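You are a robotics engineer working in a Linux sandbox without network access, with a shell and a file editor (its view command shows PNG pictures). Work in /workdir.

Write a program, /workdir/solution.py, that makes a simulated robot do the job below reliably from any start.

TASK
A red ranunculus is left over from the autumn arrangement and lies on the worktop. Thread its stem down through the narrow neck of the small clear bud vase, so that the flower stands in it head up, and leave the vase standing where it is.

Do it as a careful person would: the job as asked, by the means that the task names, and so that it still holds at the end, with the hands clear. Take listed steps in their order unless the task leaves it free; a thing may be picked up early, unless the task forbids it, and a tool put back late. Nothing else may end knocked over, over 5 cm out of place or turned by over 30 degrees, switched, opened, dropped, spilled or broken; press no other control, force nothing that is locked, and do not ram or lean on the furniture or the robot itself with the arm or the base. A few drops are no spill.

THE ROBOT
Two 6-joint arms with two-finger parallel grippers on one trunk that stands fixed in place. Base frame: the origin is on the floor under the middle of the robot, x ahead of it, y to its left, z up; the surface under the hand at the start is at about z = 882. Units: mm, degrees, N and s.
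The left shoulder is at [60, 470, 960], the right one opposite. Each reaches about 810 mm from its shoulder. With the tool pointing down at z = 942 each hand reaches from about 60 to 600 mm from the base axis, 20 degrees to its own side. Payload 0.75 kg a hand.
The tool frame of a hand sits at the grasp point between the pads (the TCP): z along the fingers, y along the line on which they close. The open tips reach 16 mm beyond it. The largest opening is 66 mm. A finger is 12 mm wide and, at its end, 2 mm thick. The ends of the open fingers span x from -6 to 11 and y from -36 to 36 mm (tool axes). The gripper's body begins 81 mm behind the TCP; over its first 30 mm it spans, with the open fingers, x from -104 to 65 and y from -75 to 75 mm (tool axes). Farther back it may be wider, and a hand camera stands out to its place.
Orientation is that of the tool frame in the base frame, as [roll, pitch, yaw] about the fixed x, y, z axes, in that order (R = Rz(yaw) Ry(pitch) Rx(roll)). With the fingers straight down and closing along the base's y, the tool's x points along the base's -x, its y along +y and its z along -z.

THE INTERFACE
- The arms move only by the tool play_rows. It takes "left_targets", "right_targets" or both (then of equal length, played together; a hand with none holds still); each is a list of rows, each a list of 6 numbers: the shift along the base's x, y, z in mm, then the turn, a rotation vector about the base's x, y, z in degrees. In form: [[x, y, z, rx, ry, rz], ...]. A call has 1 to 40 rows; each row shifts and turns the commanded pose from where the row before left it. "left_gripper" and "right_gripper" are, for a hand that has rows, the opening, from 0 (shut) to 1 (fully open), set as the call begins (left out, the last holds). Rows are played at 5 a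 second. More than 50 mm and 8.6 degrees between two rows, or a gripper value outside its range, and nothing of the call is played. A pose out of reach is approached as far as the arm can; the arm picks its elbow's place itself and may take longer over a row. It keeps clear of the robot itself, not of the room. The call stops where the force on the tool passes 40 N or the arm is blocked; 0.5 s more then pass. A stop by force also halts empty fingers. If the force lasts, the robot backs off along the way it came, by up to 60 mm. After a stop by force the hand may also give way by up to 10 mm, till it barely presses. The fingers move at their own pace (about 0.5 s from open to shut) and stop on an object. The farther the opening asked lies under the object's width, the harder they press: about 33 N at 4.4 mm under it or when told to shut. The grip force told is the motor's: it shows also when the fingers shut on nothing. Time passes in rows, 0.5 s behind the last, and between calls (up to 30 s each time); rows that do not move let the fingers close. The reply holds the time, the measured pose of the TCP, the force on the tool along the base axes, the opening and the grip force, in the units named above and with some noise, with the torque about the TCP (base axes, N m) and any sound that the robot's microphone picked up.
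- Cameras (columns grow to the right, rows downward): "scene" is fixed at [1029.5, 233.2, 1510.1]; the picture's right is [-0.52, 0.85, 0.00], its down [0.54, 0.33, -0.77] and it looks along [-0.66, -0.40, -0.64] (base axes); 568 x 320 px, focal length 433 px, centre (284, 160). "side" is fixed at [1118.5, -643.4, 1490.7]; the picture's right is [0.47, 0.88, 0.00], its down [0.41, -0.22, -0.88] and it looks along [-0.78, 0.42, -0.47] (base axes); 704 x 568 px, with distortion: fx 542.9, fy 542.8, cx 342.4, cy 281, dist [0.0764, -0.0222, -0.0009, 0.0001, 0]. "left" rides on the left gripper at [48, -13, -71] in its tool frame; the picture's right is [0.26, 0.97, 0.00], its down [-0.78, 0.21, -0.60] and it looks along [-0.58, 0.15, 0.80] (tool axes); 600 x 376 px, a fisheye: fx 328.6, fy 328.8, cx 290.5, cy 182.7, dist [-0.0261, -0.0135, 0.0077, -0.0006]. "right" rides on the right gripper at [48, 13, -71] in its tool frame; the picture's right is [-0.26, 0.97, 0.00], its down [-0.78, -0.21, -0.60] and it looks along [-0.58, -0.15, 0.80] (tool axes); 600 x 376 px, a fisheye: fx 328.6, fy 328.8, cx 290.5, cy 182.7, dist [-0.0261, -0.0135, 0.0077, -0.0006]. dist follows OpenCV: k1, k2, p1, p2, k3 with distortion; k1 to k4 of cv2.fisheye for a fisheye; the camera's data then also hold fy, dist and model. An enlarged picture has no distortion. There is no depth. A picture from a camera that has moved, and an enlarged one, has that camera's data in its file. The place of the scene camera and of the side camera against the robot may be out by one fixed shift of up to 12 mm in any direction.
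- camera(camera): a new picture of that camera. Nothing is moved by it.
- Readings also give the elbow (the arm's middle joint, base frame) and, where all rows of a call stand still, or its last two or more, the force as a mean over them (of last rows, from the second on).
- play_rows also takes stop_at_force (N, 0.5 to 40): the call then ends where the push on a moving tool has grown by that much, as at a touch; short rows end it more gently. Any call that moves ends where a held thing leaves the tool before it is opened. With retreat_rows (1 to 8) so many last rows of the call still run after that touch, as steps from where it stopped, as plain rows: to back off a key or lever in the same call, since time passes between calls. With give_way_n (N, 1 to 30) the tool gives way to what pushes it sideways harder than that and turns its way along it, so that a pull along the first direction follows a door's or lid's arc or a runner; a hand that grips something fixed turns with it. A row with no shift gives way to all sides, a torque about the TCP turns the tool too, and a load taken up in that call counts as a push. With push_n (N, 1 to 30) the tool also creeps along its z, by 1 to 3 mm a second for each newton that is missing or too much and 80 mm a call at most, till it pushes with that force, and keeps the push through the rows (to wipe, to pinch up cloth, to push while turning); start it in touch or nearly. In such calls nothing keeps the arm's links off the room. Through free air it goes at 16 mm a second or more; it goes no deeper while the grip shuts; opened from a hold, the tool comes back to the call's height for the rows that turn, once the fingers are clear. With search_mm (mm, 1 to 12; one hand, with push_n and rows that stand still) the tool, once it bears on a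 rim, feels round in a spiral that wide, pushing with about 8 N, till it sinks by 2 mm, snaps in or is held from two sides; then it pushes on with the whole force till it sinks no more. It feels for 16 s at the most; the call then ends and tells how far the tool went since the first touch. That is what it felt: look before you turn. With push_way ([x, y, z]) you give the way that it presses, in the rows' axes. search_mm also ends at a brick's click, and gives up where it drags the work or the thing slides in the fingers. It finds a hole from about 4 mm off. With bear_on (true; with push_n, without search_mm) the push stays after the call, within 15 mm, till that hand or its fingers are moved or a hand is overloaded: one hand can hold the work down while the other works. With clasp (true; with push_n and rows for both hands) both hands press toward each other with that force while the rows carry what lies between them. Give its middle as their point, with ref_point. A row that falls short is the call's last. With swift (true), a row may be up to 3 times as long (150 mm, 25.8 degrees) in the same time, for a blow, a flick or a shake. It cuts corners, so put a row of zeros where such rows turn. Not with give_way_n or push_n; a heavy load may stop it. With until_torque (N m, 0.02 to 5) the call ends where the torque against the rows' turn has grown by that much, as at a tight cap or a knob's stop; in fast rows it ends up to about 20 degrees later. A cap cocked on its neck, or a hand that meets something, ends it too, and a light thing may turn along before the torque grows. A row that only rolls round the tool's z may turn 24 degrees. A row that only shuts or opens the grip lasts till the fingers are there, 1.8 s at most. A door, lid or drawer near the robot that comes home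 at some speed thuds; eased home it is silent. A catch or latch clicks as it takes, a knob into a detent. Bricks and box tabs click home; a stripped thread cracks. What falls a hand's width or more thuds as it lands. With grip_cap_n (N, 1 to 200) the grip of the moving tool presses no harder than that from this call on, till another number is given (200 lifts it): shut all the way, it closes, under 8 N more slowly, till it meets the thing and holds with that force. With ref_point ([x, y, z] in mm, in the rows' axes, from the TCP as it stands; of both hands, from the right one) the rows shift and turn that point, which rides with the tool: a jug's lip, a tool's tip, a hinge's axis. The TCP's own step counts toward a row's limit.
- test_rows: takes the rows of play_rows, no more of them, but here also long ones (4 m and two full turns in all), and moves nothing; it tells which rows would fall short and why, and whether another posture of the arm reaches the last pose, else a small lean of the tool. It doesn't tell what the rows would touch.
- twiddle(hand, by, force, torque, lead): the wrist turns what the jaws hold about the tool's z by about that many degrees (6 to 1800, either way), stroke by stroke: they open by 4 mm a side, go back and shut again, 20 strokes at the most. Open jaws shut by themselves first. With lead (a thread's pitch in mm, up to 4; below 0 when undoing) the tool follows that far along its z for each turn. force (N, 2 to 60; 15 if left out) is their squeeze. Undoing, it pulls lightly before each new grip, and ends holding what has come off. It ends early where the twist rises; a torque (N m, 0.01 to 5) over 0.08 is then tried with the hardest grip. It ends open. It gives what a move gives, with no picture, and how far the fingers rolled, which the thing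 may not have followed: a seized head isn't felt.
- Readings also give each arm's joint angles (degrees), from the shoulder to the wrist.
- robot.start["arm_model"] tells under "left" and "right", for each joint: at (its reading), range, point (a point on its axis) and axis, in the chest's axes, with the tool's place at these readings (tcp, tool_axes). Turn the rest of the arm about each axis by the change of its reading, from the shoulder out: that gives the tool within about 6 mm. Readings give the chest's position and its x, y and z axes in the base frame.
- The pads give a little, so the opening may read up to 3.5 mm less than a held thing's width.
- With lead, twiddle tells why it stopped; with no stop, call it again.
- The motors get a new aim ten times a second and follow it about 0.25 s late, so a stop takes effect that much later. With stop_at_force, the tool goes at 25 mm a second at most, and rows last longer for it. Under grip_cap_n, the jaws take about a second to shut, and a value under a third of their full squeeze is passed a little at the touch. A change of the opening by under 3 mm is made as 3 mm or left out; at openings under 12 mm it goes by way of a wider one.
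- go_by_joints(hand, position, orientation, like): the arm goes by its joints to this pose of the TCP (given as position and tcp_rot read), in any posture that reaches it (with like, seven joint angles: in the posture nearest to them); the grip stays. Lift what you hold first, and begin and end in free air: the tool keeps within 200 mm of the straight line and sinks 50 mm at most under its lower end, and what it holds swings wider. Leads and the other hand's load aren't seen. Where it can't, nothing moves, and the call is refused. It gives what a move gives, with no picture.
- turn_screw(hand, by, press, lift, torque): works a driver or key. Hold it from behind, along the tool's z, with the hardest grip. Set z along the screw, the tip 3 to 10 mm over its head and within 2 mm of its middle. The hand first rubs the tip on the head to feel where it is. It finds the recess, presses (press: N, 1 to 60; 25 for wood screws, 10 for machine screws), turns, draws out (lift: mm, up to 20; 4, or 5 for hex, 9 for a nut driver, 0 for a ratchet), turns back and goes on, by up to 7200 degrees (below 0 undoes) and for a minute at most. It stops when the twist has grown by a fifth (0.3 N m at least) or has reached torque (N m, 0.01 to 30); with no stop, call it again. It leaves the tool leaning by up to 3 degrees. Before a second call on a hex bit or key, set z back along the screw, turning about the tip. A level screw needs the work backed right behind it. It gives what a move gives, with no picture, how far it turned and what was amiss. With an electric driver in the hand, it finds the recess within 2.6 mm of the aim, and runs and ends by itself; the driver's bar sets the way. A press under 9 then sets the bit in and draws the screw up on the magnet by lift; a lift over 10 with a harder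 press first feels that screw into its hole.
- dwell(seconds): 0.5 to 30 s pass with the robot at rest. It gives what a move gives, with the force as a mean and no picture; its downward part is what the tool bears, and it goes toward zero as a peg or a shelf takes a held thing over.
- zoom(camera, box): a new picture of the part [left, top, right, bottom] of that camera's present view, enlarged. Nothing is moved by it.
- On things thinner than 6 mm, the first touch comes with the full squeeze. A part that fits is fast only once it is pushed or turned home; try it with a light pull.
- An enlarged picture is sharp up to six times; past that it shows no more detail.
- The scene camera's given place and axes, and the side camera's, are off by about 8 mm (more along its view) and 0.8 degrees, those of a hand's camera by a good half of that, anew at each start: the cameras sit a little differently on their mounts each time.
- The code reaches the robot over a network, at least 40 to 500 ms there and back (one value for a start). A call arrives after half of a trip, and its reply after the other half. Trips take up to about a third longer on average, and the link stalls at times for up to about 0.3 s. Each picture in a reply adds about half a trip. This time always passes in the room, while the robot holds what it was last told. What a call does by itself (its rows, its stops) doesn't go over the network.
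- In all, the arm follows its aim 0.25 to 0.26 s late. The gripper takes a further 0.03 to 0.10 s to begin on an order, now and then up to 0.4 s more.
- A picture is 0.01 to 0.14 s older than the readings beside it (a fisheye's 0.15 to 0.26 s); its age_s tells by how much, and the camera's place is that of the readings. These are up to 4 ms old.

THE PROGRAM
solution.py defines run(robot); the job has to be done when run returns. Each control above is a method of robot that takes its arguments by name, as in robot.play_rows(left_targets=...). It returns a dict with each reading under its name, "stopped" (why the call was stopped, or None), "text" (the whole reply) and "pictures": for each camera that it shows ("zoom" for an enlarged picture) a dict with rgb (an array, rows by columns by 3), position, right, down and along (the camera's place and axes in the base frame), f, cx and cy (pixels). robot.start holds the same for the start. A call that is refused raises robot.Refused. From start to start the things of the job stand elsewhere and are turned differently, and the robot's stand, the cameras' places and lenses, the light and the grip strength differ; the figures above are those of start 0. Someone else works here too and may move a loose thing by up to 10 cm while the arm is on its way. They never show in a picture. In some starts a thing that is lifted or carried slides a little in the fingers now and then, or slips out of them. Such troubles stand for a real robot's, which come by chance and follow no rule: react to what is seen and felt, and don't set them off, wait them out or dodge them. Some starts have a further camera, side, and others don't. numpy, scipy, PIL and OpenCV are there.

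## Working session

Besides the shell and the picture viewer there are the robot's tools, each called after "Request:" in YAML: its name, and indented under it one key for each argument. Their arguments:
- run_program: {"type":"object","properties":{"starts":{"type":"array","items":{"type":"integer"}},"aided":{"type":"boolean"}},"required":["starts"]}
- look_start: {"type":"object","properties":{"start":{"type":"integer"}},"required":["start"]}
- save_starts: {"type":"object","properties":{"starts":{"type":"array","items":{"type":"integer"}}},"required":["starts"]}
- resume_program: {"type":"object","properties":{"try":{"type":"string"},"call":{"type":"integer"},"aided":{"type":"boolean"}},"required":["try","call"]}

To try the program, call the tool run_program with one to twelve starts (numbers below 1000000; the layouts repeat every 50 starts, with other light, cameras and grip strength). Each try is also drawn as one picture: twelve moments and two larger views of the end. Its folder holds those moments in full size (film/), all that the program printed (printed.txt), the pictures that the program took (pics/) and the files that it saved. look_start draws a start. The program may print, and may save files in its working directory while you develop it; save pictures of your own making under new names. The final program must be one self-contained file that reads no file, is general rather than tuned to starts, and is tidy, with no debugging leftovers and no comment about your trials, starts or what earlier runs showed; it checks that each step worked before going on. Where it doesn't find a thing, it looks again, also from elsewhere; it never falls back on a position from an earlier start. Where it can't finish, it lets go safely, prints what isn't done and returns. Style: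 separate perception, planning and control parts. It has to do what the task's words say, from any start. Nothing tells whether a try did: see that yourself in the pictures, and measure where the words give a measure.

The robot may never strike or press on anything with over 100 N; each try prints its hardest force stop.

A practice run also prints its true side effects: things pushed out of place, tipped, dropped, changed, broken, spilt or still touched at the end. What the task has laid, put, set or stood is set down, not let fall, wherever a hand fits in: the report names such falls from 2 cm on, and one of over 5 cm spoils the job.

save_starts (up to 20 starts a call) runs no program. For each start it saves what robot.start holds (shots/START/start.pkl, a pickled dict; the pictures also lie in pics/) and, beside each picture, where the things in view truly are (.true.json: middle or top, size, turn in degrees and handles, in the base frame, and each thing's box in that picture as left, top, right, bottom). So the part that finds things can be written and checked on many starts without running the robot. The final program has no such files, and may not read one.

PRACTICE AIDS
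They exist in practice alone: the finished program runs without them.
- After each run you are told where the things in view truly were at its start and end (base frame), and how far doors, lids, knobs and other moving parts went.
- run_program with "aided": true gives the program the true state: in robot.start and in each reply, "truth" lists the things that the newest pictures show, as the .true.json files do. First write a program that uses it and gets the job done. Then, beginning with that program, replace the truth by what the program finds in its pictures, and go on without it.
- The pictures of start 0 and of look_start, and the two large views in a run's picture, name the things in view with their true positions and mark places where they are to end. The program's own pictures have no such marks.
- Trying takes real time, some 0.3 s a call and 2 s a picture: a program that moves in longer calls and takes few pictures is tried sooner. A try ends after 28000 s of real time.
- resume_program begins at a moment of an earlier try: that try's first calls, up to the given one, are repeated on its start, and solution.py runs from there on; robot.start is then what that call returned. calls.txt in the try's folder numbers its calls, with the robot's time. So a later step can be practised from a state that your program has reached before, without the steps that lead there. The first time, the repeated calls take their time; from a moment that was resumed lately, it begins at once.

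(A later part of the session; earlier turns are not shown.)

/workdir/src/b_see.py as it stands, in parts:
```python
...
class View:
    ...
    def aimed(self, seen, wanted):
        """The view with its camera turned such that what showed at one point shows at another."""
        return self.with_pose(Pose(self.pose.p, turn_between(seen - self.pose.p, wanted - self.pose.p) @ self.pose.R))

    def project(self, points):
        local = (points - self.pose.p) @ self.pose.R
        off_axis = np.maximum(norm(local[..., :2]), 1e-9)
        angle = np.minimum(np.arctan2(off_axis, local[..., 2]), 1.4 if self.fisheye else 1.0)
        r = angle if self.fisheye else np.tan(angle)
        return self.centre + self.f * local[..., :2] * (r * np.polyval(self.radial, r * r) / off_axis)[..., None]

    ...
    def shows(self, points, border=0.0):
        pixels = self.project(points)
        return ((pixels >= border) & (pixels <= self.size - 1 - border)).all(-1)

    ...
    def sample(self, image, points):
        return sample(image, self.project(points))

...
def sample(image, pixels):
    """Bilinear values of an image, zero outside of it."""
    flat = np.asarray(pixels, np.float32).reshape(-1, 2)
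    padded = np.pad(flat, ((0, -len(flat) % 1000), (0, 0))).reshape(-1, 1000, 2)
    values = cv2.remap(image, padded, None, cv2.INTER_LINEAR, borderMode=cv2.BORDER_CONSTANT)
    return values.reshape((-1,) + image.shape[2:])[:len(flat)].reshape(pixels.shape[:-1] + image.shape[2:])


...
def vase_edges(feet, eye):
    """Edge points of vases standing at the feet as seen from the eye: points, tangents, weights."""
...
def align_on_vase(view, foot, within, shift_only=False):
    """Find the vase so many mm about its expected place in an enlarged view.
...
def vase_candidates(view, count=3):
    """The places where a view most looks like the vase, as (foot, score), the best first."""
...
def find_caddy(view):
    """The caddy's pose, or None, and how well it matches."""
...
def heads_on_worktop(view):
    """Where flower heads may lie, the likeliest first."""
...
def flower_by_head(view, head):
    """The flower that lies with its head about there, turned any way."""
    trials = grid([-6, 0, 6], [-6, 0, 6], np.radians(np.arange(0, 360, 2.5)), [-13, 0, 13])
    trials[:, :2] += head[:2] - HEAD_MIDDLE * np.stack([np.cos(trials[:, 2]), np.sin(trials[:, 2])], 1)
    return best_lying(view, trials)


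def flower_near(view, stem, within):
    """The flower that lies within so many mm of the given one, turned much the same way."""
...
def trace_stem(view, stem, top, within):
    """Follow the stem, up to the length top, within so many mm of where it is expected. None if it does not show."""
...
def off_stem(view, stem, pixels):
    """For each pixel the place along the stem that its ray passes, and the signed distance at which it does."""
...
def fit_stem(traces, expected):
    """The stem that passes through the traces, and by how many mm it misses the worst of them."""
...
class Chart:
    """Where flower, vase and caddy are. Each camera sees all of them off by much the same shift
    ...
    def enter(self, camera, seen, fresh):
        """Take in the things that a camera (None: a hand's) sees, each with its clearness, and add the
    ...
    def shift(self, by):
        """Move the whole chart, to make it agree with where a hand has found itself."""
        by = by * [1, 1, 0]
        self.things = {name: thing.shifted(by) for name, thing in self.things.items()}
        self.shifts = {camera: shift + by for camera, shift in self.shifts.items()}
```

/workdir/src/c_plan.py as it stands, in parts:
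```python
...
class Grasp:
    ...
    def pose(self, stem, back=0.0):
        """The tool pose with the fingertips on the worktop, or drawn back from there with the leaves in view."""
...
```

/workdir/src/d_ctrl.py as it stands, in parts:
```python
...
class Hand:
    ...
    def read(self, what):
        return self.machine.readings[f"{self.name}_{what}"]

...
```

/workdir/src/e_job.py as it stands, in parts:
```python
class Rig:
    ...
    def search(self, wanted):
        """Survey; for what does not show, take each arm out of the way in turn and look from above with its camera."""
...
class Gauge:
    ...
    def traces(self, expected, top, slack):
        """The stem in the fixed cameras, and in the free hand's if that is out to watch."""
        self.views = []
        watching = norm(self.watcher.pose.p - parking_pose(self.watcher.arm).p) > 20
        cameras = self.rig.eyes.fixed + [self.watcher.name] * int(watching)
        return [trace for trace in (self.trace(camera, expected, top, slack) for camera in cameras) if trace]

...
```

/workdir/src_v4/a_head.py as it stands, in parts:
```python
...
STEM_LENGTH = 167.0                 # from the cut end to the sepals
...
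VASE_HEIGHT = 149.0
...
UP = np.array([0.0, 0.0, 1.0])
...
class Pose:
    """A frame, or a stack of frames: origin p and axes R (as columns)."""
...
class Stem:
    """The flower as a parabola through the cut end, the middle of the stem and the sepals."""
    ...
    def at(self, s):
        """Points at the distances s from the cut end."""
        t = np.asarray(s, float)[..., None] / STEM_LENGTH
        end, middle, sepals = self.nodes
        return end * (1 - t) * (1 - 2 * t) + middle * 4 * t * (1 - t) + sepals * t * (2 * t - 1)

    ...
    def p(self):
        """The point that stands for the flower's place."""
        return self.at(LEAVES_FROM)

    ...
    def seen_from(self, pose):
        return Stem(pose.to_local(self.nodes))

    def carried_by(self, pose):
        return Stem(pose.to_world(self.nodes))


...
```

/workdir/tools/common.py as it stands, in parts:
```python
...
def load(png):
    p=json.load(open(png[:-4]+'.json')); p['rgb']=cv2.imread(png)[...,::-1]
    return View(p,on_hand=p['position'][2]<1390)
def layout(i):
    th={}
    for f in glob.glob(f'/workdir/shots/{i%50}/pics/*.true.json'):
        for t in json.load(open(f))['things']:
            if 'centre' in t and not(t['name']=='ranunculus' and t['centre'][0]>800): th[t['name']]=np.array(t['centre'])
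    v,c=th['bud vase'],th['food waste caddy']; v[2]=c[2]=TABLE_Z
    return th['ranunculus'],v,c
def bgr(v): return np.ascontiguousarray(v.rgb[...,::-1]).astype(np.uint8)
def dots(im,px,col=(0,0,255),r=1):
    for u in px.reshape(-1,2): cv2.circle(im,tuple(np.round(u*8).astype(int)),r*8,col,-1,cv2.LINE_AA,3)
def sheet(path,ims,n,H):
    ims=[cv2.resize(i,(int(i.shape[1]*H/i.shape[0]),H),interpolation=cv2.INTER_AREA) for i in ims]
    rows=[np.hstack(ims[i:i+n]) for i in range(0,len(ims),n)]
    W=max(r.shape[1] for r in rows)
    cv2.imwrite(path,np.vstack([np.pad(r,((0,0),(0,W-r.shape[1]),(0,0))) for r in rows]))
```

View /workdir/view/a.png

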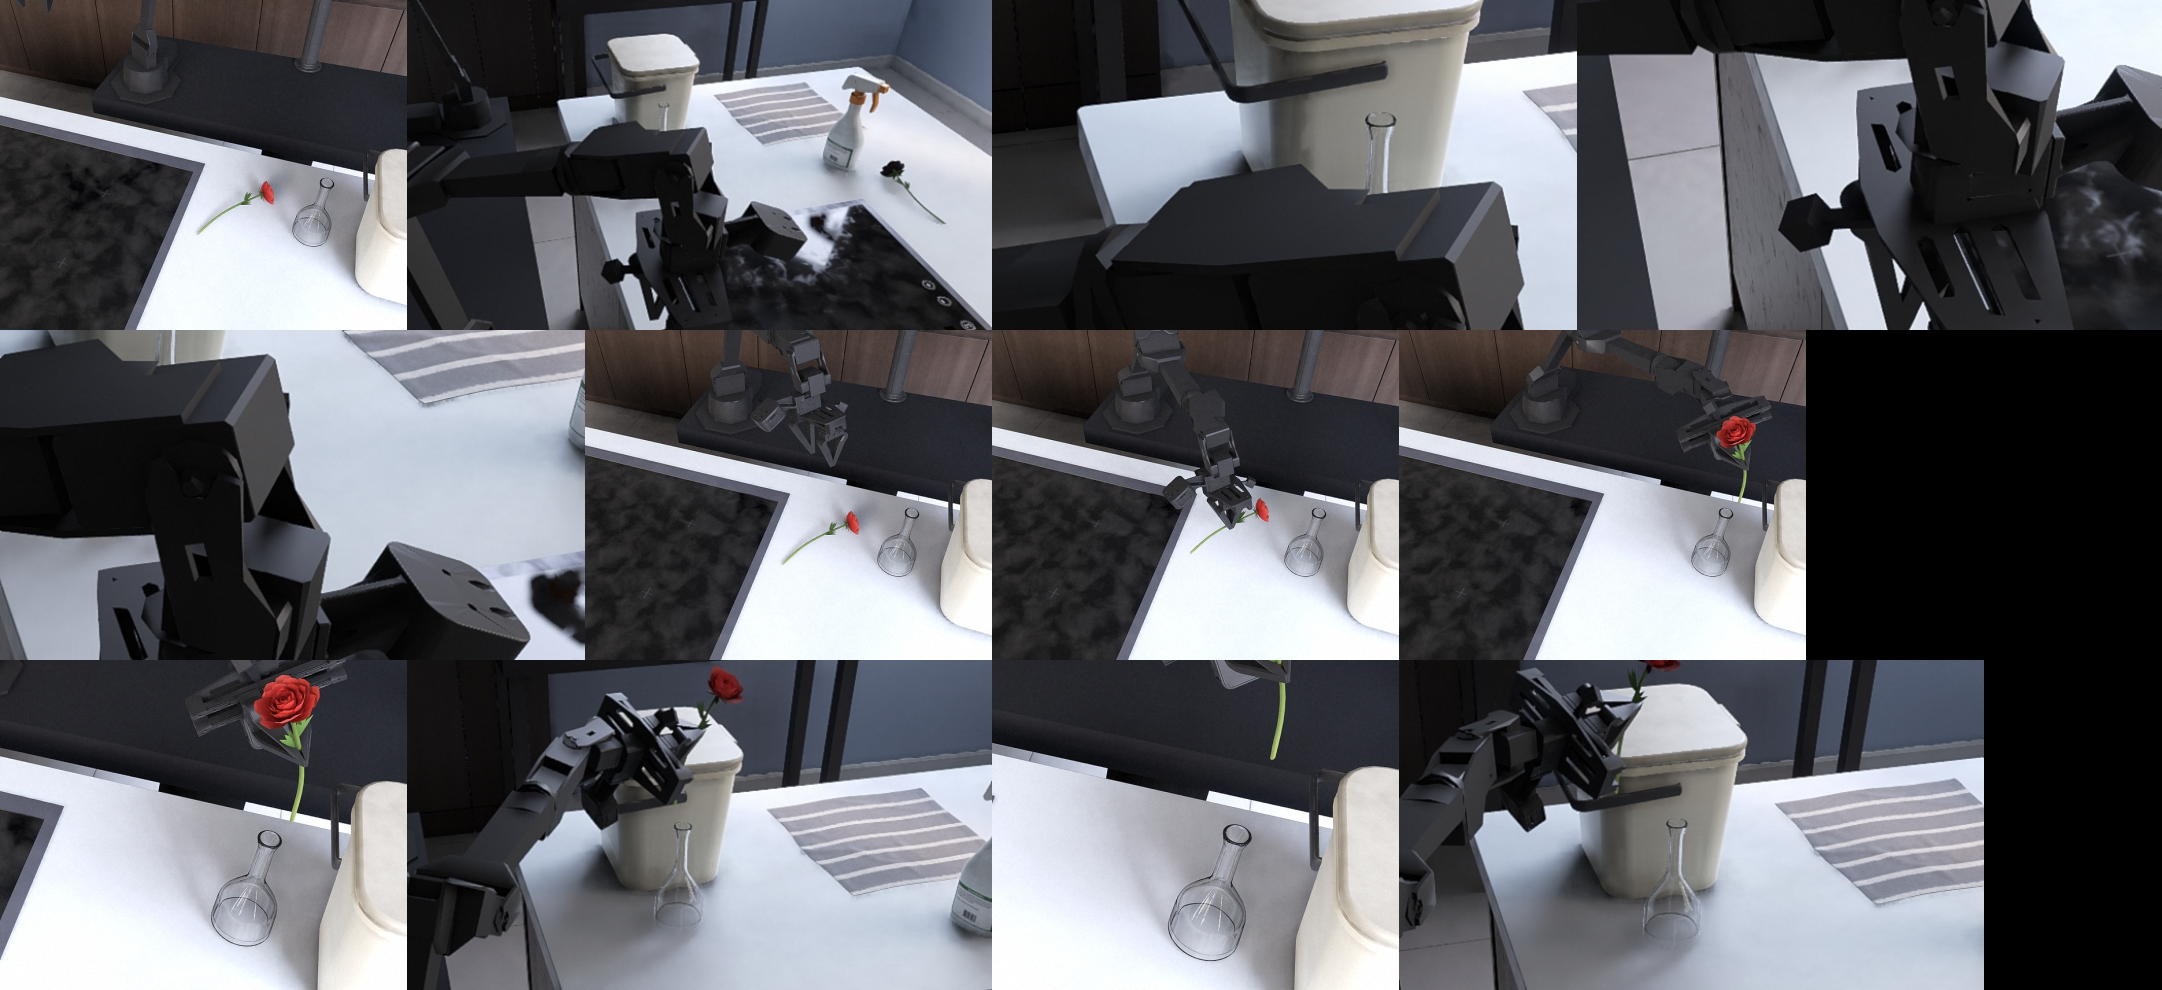

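```bash
cd /workdir; ls tools; cat runs/038_start314/pics/039_right.json; echo; cat runs/038_start314/pics/041_zoom.json; echo; cat runs/039_start314/log.txt; sed -n 1,40p tools/common.py 2>/dev/null
```

```text
brief.sh
build.sh
cat.py
common.py
ed.py
fault.sh
feas.py
hand.py
lib.py
log.py
mont.py
summ.py
t1.py
t10.py
t11.py
t12.py
t13.py
t14.py
t15.py
t16.py
t2.py
t3.py
t4.py
t5.py
t6.py
t7.py
t8.py
t9.py
tri.py
unused.py
{"position": [472.0, 7.9, 1200.1], "right": [0.289, -0.7257, -0.6244], "down": [-0.8288, 0.1368, -0.5424], "along": [0.4791, 0.6742, -0.5621], "f": 328.6, "cx": 290.5, "cy": 182.7, "fy": 328.8, "dist": [-0.0261, -0.0135, 0.0077, -0.0006], "model": "fisheye", "age_s": 0.17}
{"position": [1037.8, -12.0, 1576.7], "right": [-0.3217, 0.9468, 0.0], "down": [0.6453, 0.2193, -0.7317], "along": [-0.6928, -0.2354, -0.6816], "f": 1196.0, "cx": 46.6, "cy": 205.4, "age_s": 0.048}
 side F0.92 V0.71[487  73] C0.36[511 252]
 V?0.33>0.24/0.35 V?0.32>0.27/0.32 V?0.31>0.24/-0.02 C0.40[538 193]
plan right 0 -15 None
 side F0.94 V0.71[487  73] C0.35[510 252]
  under 0.85 [20.6 12.6] [ 2.4 13.4] 0/-15 m60  under 0.93 [ 1.5 -2.9] [ 2.4 15.6] 0/-15 m62 feel [17.7 13.2  8.7  6.   1.6  1.6  1.6] F12  under 0.87 [ 0.  -2.1] [ 2.4 14.9] along -1.8 across -1.2 sag 1.8
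 pads 140 width 1.4 V0.71[487  73] C0.36[511 252]
  threading [45. 55. 58. 45. 37.] [28. 28. 28. 30. 30.]
 pads 163 width 1.0 V0.70[487  73] C0.36[510 252]
  side 0.84 0.91 79  scene 0.53 0.50 26 miss 0.3 spread 0.85 | shift [  3. -13.] depth -19 off 17.1 hold 104
  threading [45. 62. 61. 47. 34.] [25. 25. 25. 28. 28.]
  side 0.84 0.86 84  scene 0.59 0.62 39 miss 0.1 spread 0.84 | shift [-1. -2.] depth -10 off 0.6 hold 103
  threading [47. 62. 59. 45. 33.] [25. 25. 25. 28. 28.]
  side 0.84 0.83 81  scene 0.54 0.40 44 miss 0.4 spread 0.84 | shift [ 1. -1.] depth 16 off 1.6 hold 103
  side 0.85 0.85 81  scene 0.52 0.36 53 miss 0.4 spread 0.84 | shift [-1. -0.] depth 42 off 0.8 hold 103
  side 0.86 0.84 80  scene 0.48 0.28 35 miss 0.3 spread 0.84 | shift [ 0. -0.] depth 59 off 2.3 hold 103
 open 66.0 out [-18.  -9.   2.]  side 0.85 0.81  scene 0.57 0.36 strays [0.7 0.6]
  side 0.85 0.80 130  scene 0.16 0.23  left 0.50 0.45 62 miss 0.3 spread 0.82 | final end [ 17.9 -16.6   9. ] off 5.5 head [1, 1]
The flower stands in the vase.
import sys,json,glob,pickle,cv2,os,numpy as np
sys.path.insert(0,'/workdir')
src=''.join(open(f'/workdir/src/{n}.py').read() for n in ('a_head','b_see','c_plan','d_ctrl'))
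open('/workdir/tools/lib.py','w').write(src)
from lib import *
np.set_printoptions(linewidth=200,suppress=True,precision=2)
def load(png):
    p=json.load(open(png[:-4]+'.json')); p['rgb']=cv2.imread(png)[...,::-1]
    return View(p,on_hand=p['position'][2]<1390)
def layout(i):
    th={}
    for f in glob.glob(f'/workdir/shots/{i%50}/pics/*.true.json'):
        for t in json.load(open(f))['things']:
            if 'centre' in t and not(t['name']=='ranunculus' and t['centre'][0]>800): th[t['name']]=np.array(t['centre'])
    v,c=th['bud vase'],th['food waste caddy']; v[2]=c[2]=TABLE_Z
    return th['ranunculus'],v,c
def bgr(v): return np.ascontiguousarray(v.rgb[...,::-1]).astype(np.uint8)
def dots(im,px,col=(0,0,255),r=1):
    for u in px.reshape(-1,2): cv2.circle(im,tuple(np.round(u*8).astype(int)),r*8,col,-1,cv2.LINE_AA,3)
def sheet(path,ims,n,H):
    ims=[cv2.resize(i,(int(i.shape[1]*H/i.shape[0]),H),interpolation=cv2.INTER_AREA) for i in ims]
    rows=[np.hstack(ims[i:i+n]) for i in range(0,len(ims),n)]
    W=max(r.shape[1] for r in rows)
    cv2.imwrite(path,np.vstack([np.pad(r,((0,0),(0,W-r.shape[1]),(0,0))) for r in rows]))
```

```bash
cd /workdir; cat > tools/t17.py <<'EOF'
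from common import *
R='/workdir/runs/038_start314/pics/'
mount_p=np.array([48,13,-71.]); mount_R=Rotation.from_matrix(np.array([[-0.26,0.97,0],[-0.78,-0.21,-0.6],[-0.58,-0.15,0.8]]).T).as_matrix()
def tool(v):
    Rr=v.pose.R@mount_R.T; return Pose(v.pose.p-Rr@mount_p,Rr)
ch=Chart(); fresh=set()
v=load(R+'006_zoom.png'); fl=flower_by_head(v,heads_on_worktop(v)[0]); vs=vase_candidates(v)[0]; cd=find_caddy(v)
ch.enter('side',{'flower':fl,'vase':(Pose(vs[0],np.eye(3)),vs[1]),'caddy':cd},fresh)
v=load(R+'007_zoom.png'); cd=find_caddy(v); print(cd[0].p,cd[1]); ch.enter('scene',{'caddy':cd},fresh)
for n,w in (('015',78),('017',36)):
    v=load(R+n+'_right.png'); st,c=flower_near(v,ch.things['flower'],w); ch.shift(st.p-ch.things['flower'].p); ch.things['flower']=st
v=load(R+'029_right.png'); st,c=flower_near(v,ch.things['flower'],18); held=st.seen_from(tool(v))
print(ch.shifts,ch.vase)
exp=held.carried_by(tool(load(R+'039_right.png'))); print(exp.nodes)
ims=[];traces=[]
for cam,n in (('side','041'),('scene','042')):
    view=load(R+n+'_zoom.png'); mouth=ch.vase+VASE_HEIGHT*UP; off=-ch.shifts.get(cam,np.zeros(3))
    al,whole,rim=align_on_vase(view.aimed(mouth+off,mouth),ch.vase,26 if cam in ch.shifts else 66); print(cam,whole,rim)
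    tr=trace_stem(al,exp,85,66); im=cv2.resize(bgr(al),None,fx=2,fy=2)
    dots(im,2*al.project(exp.at(np.arange(0,85,5.))),(255,0,0),2)
    dots(im,2*al.project(vase_edges(ch.vase,al.pose.p)[0]),(0,255,255),1)
    if tr: dots(im,2*tr.pixels,r=2); traces.append(tr); print(len(tr.pixels))
    ims+=[im,cv2.cvtColor((al.green*255).astype(np.uint8),cv2.COLOR_GRAY2BGR)]
s,miss=fit_stem(traces,exp); print(s.nodes-exp.nodes,miss)
t2=[trace_stem(t.view,s,85,9) or t for t in traces]; s,miss=fit_stem(t2,s); print(s.nodes-exp.nodes,miss,[len(t.pixels) for t in t2])
sheet('/workdir/view/a.png',ims,2,650)
EOF
cd tools; python t17.py
```

```text
[537.5 193.  880. ] 0.40142940222862855
{'side': array([22.28,  9.  ,  0.  ]), 'scene': array([-4.22, 67.5 ,  0.  ])} [508.81  81.8  880.  ]
[[ 506.7    87.98 1055.5 ]
 [ 517.34   76.8  1138.08]
 [ 546.19   45.47 1210.5 ]]
side 0.8399860787565236 0.9089848684322929
77
scene 0.5268671739583436 0.4940014085563513
90
[[ 59.   -11.27 -15.15]
 [ 67.09   1.92 -16.63]
 [ 74.31  25.96 -14.04]] 0.41281599965256177
[[ 60.27  -7.99 -16.85]
 [ 67.14   2.68 -17.95]
 [ 73.42  25.98 -15.14]] 0.43984738062528095 [77, 90]
```

View /workdir/view/a.png

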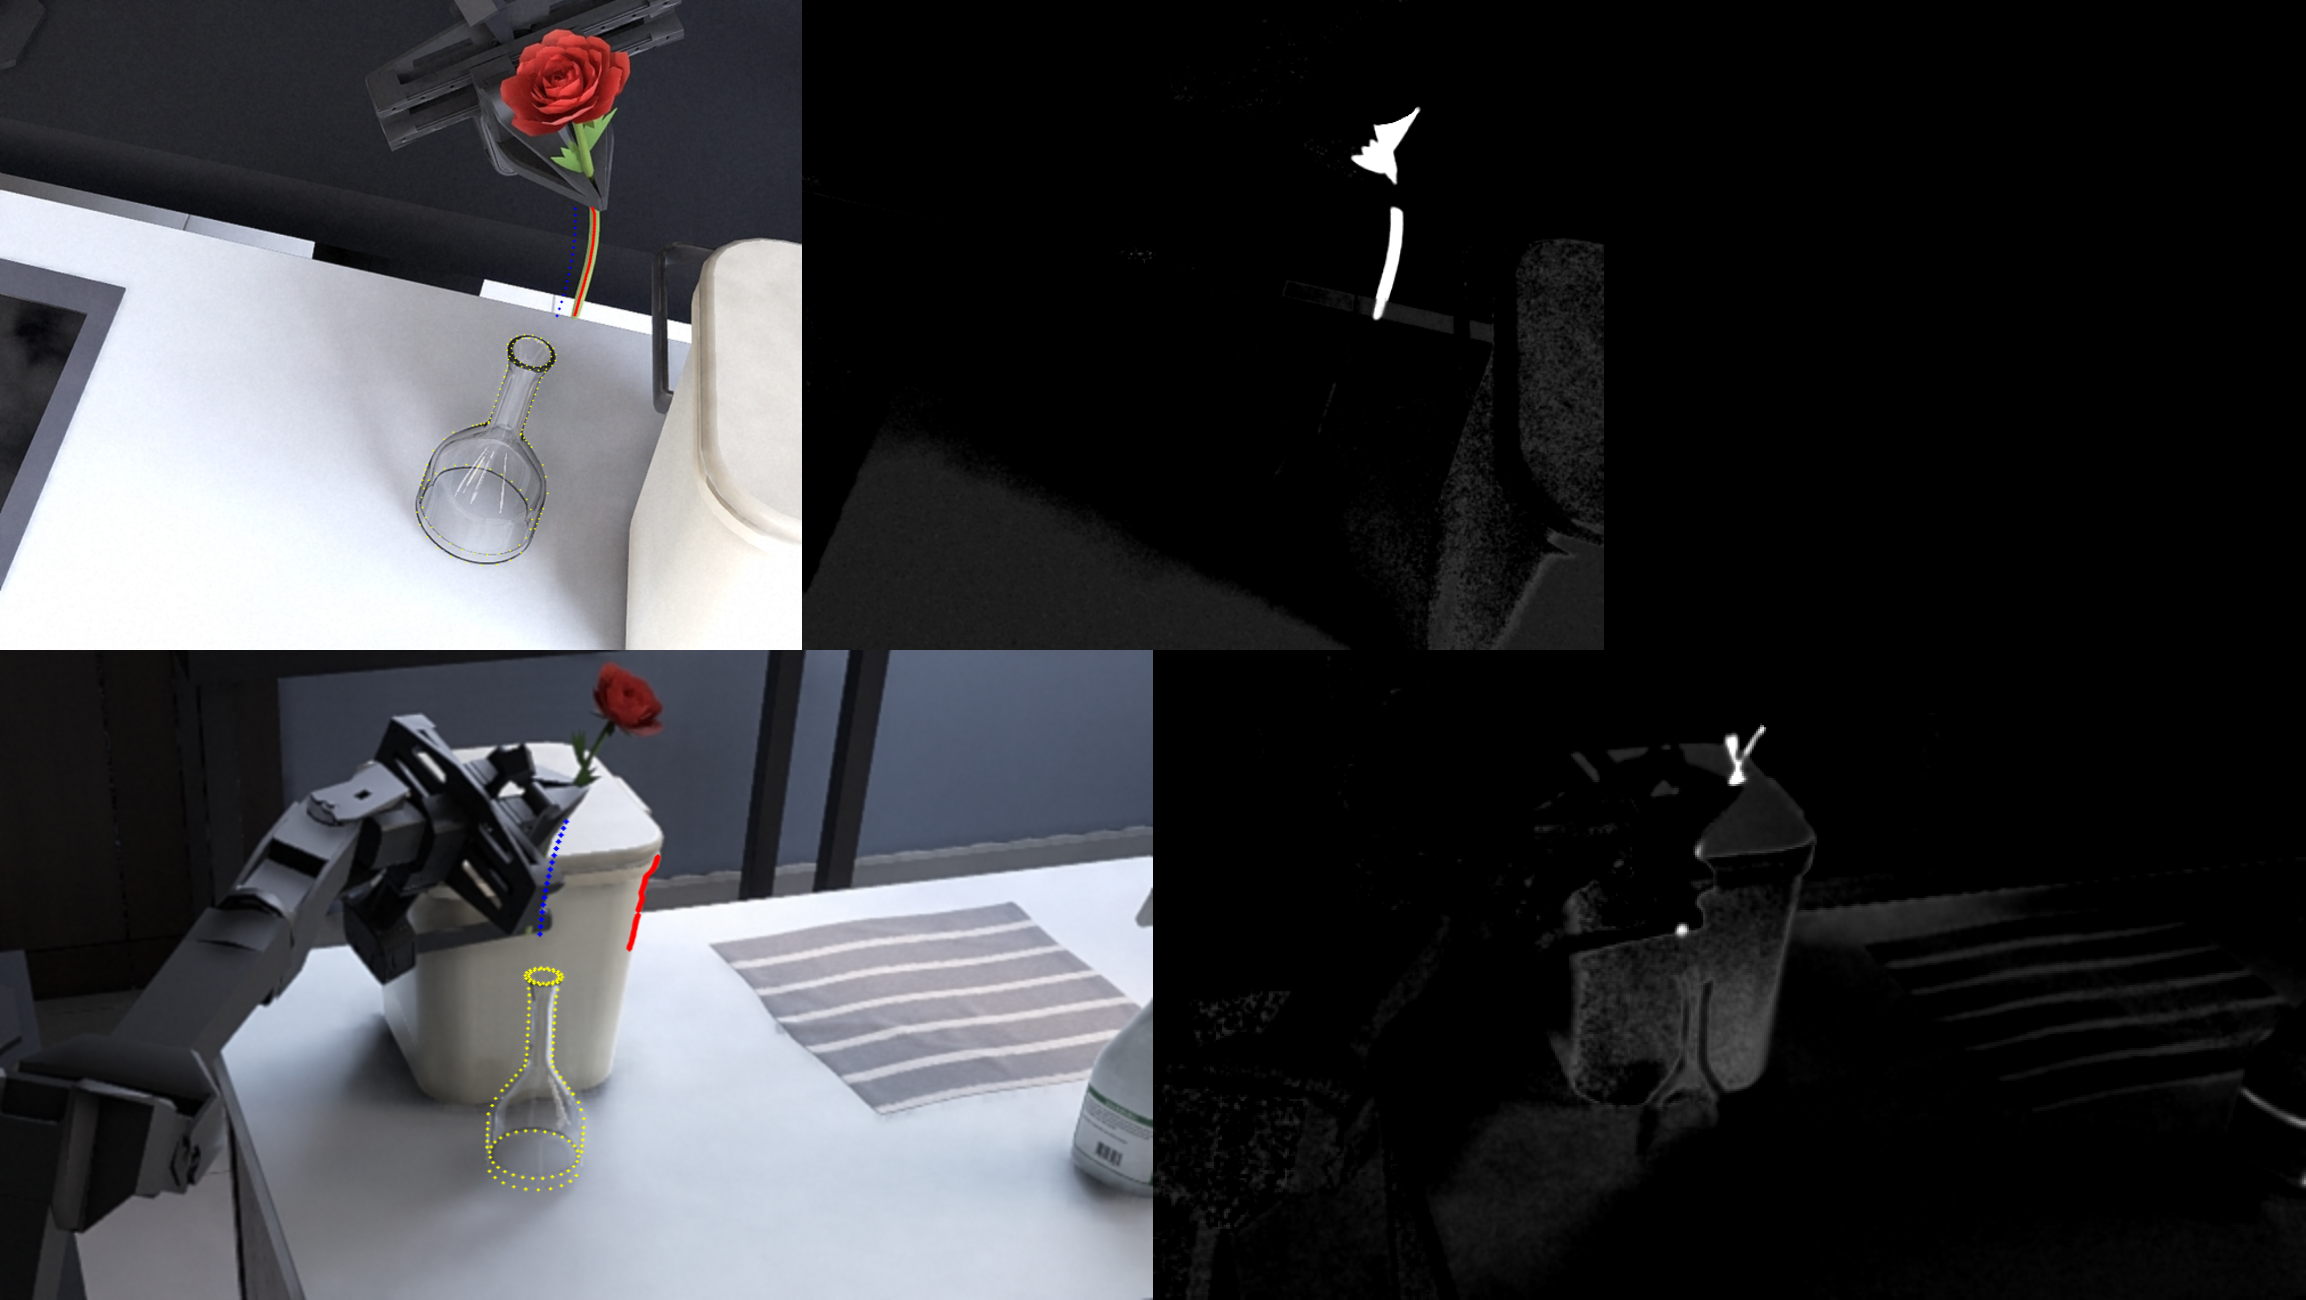

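```bash
cd /workdir; nproc; cat > tools/t18.py <<'EOF'
from common import *
import re, multiprocessing as mp
def job(f):
    cv2.setNumThreads(1)
    st=int(re.search(r'start(\d+)',f).group(1)); _,vase,_=layout(st)
    v=load(f); mouth=vase+VASE_HEIGHT*UP
    if not v.shows(mouth) or not v.shows(vase): return None
    try: al,whole,rim=align_on_vase(v,vase,66 if not v.on_hand else 60)
    except Exception as e: return None
    if not(whole>0.4 and rim>0.3): return None
    out=[]
    for depth in (-20,50):
        exp=Stem(mouth+np.outer(np.linspace(0,STEM_LENGTH,3)-depth,UP))
        tr=trace_stem(al,exp,85,66)
        if tr is None: continue
        s,d=off_stem(al,exp,tr.pixels); g=sample(al.green,tr.pixels)
        out.append((f,depth,len(tr.pixels),float(np.median(d)),float(np.median(g)),float(np.percentile(g,80)),tr.pixels,v.on_hand))
    return out
if __name__=='__main__':
    fs=[]
    for d in sorted(glob.glob('/workdir/runs/03[0-3]_*')+glob.glob('/workdir/runs/03[789]_*')):
        z=sorted(glob.glob(d+'/pics/*_zoom.png')); fs+=[f for f in z if int(os.path.basename(f)[:3])>38][:30]
    print(len(fs))
    with mp.Pool(os.cpu_count()) as p: r=[x for o in p.map(job,fs,4) if o for x in o]
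    pickle.dump(r,open('/workdir/view/traces.pkl','wb'))
EOF
cd tools; time OMP_NUM_THREADS=1 OPENBLAS_NUM_THREADS=1 timeout 560 python t18.py
python - <<'EOF'
import pickle,numpy as np
r=pickle.load(open('/workdir/view/traces.pkl','rb'))
a=np.array([x[1:6] for x in r])
for lo,hi in ((0,15),(15,30),(30,45),(45,200)):
    m=(abs(a[:,2])>=lo)&(abs(a[:,2])<hi); print(lo,hi,m.sum(),np.histogram(a[m,3],np.arange(0,1.11,.1))[0],np.histogram(a[m,4],np.arange(0,1.11,.1))[0])
EOF
```

```text
2
1187
0 15 1163 [  0  22   4   2   1   6  19  28  66 178 837] [   0    4   10    0    1    4    9   10   36   70 1019]
15 30 23 [ 0  1  2  0  0  0  0  0  1  1 18] [ 0  0  3  0  0  0  0  0  1  1 18]
30 45 7 [0 4 3 0 0 0 0 0 0 0 0] [0 4 3 0 0 0 0 0 0 0 0]
45 200 17 [0 4 4 1 0 0 0 2 1 1 4] [0 3 5 1 0 0 0 0 3 0 5]
real	1m56.182s
user	2m27.077s
sys	0m21.729s
```

```bash
cd /workdir; python - <<'EOF'
import glob,re,numpy as np
first=[];later=[]
for f in sorted(glob.glob('runs/0[23]*/log.txt')):
    if int(f[5:8])<26 or 34<=int(f[5:8])<=37: continue
    s=[np.hypot(*map(float,m.split())) for m in re.findall(r'shift \[([^\]]*)\]',open(f).read())]
    if s: first.append(s[0]); later+=s[1:]
print(np.sort(first).round()[-25:],len(first)); print(np.sort(later).round()[-25:],len(later))
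EOF
```

```text
[ 6.  7.  8.  9.  9.  9.  9.  9.  9. 10. 12. 12. 13. 13. 13. 13. 15. 15.
 19. 20. 21. 22. 25. 26. 27.] 34
[3. 3. 3. 3. 3. 3. 3. 3. 3. 3. 4. 4. 4. 4. 4. 4. 4. 4. 4. 5. 5. 6. 6. 6.
 7.] 157
```

```bash
cd /workdir/tools; cat > t19.py <<'EOF'
from common import *
r=pickle.load(open('/workdir/view/traces.pkl','rb'))
def tile(x):
    im=cv2.imread(x[0]); px=x[6]; c=px.mean(0); h=max(np.ptp(px,axis=0).max()*0.9,60)
    M=np.array([[110/h,0,110-c[0]*110/h],[0,110/h,110-c[1]*110/h]]); t=cv2.warpAffine(im,M,(220,220))
    dots(t,(px@M[:,:2].T+M[:,2])[::8],r=1); cv2.putText(t,f"{x[0].split('/')[3][0:3]}/{x[0].split('start')[1].split('/')[0]}/{os.path.basename(x[0])[:3]} {x[4]:.2f} {x[5]:.2f} {x[3]:.0f}",(2,12),0,0.4,(0,255,255),1); return t
sel=[x for x in r if abs(x[3])<30 and x[4]<0.62]; sel.sort(key=lambda x:x[4])
sel=sel[:26:2]+sel[26:]+[x for x in r if abs(x[3])>45 and x[4]>0.5]
sheet('/workdir/view/a.png',[tile(x) for x in sel[:48]],8,220)
EOF
python t19.py
```

```text
(no output)
```

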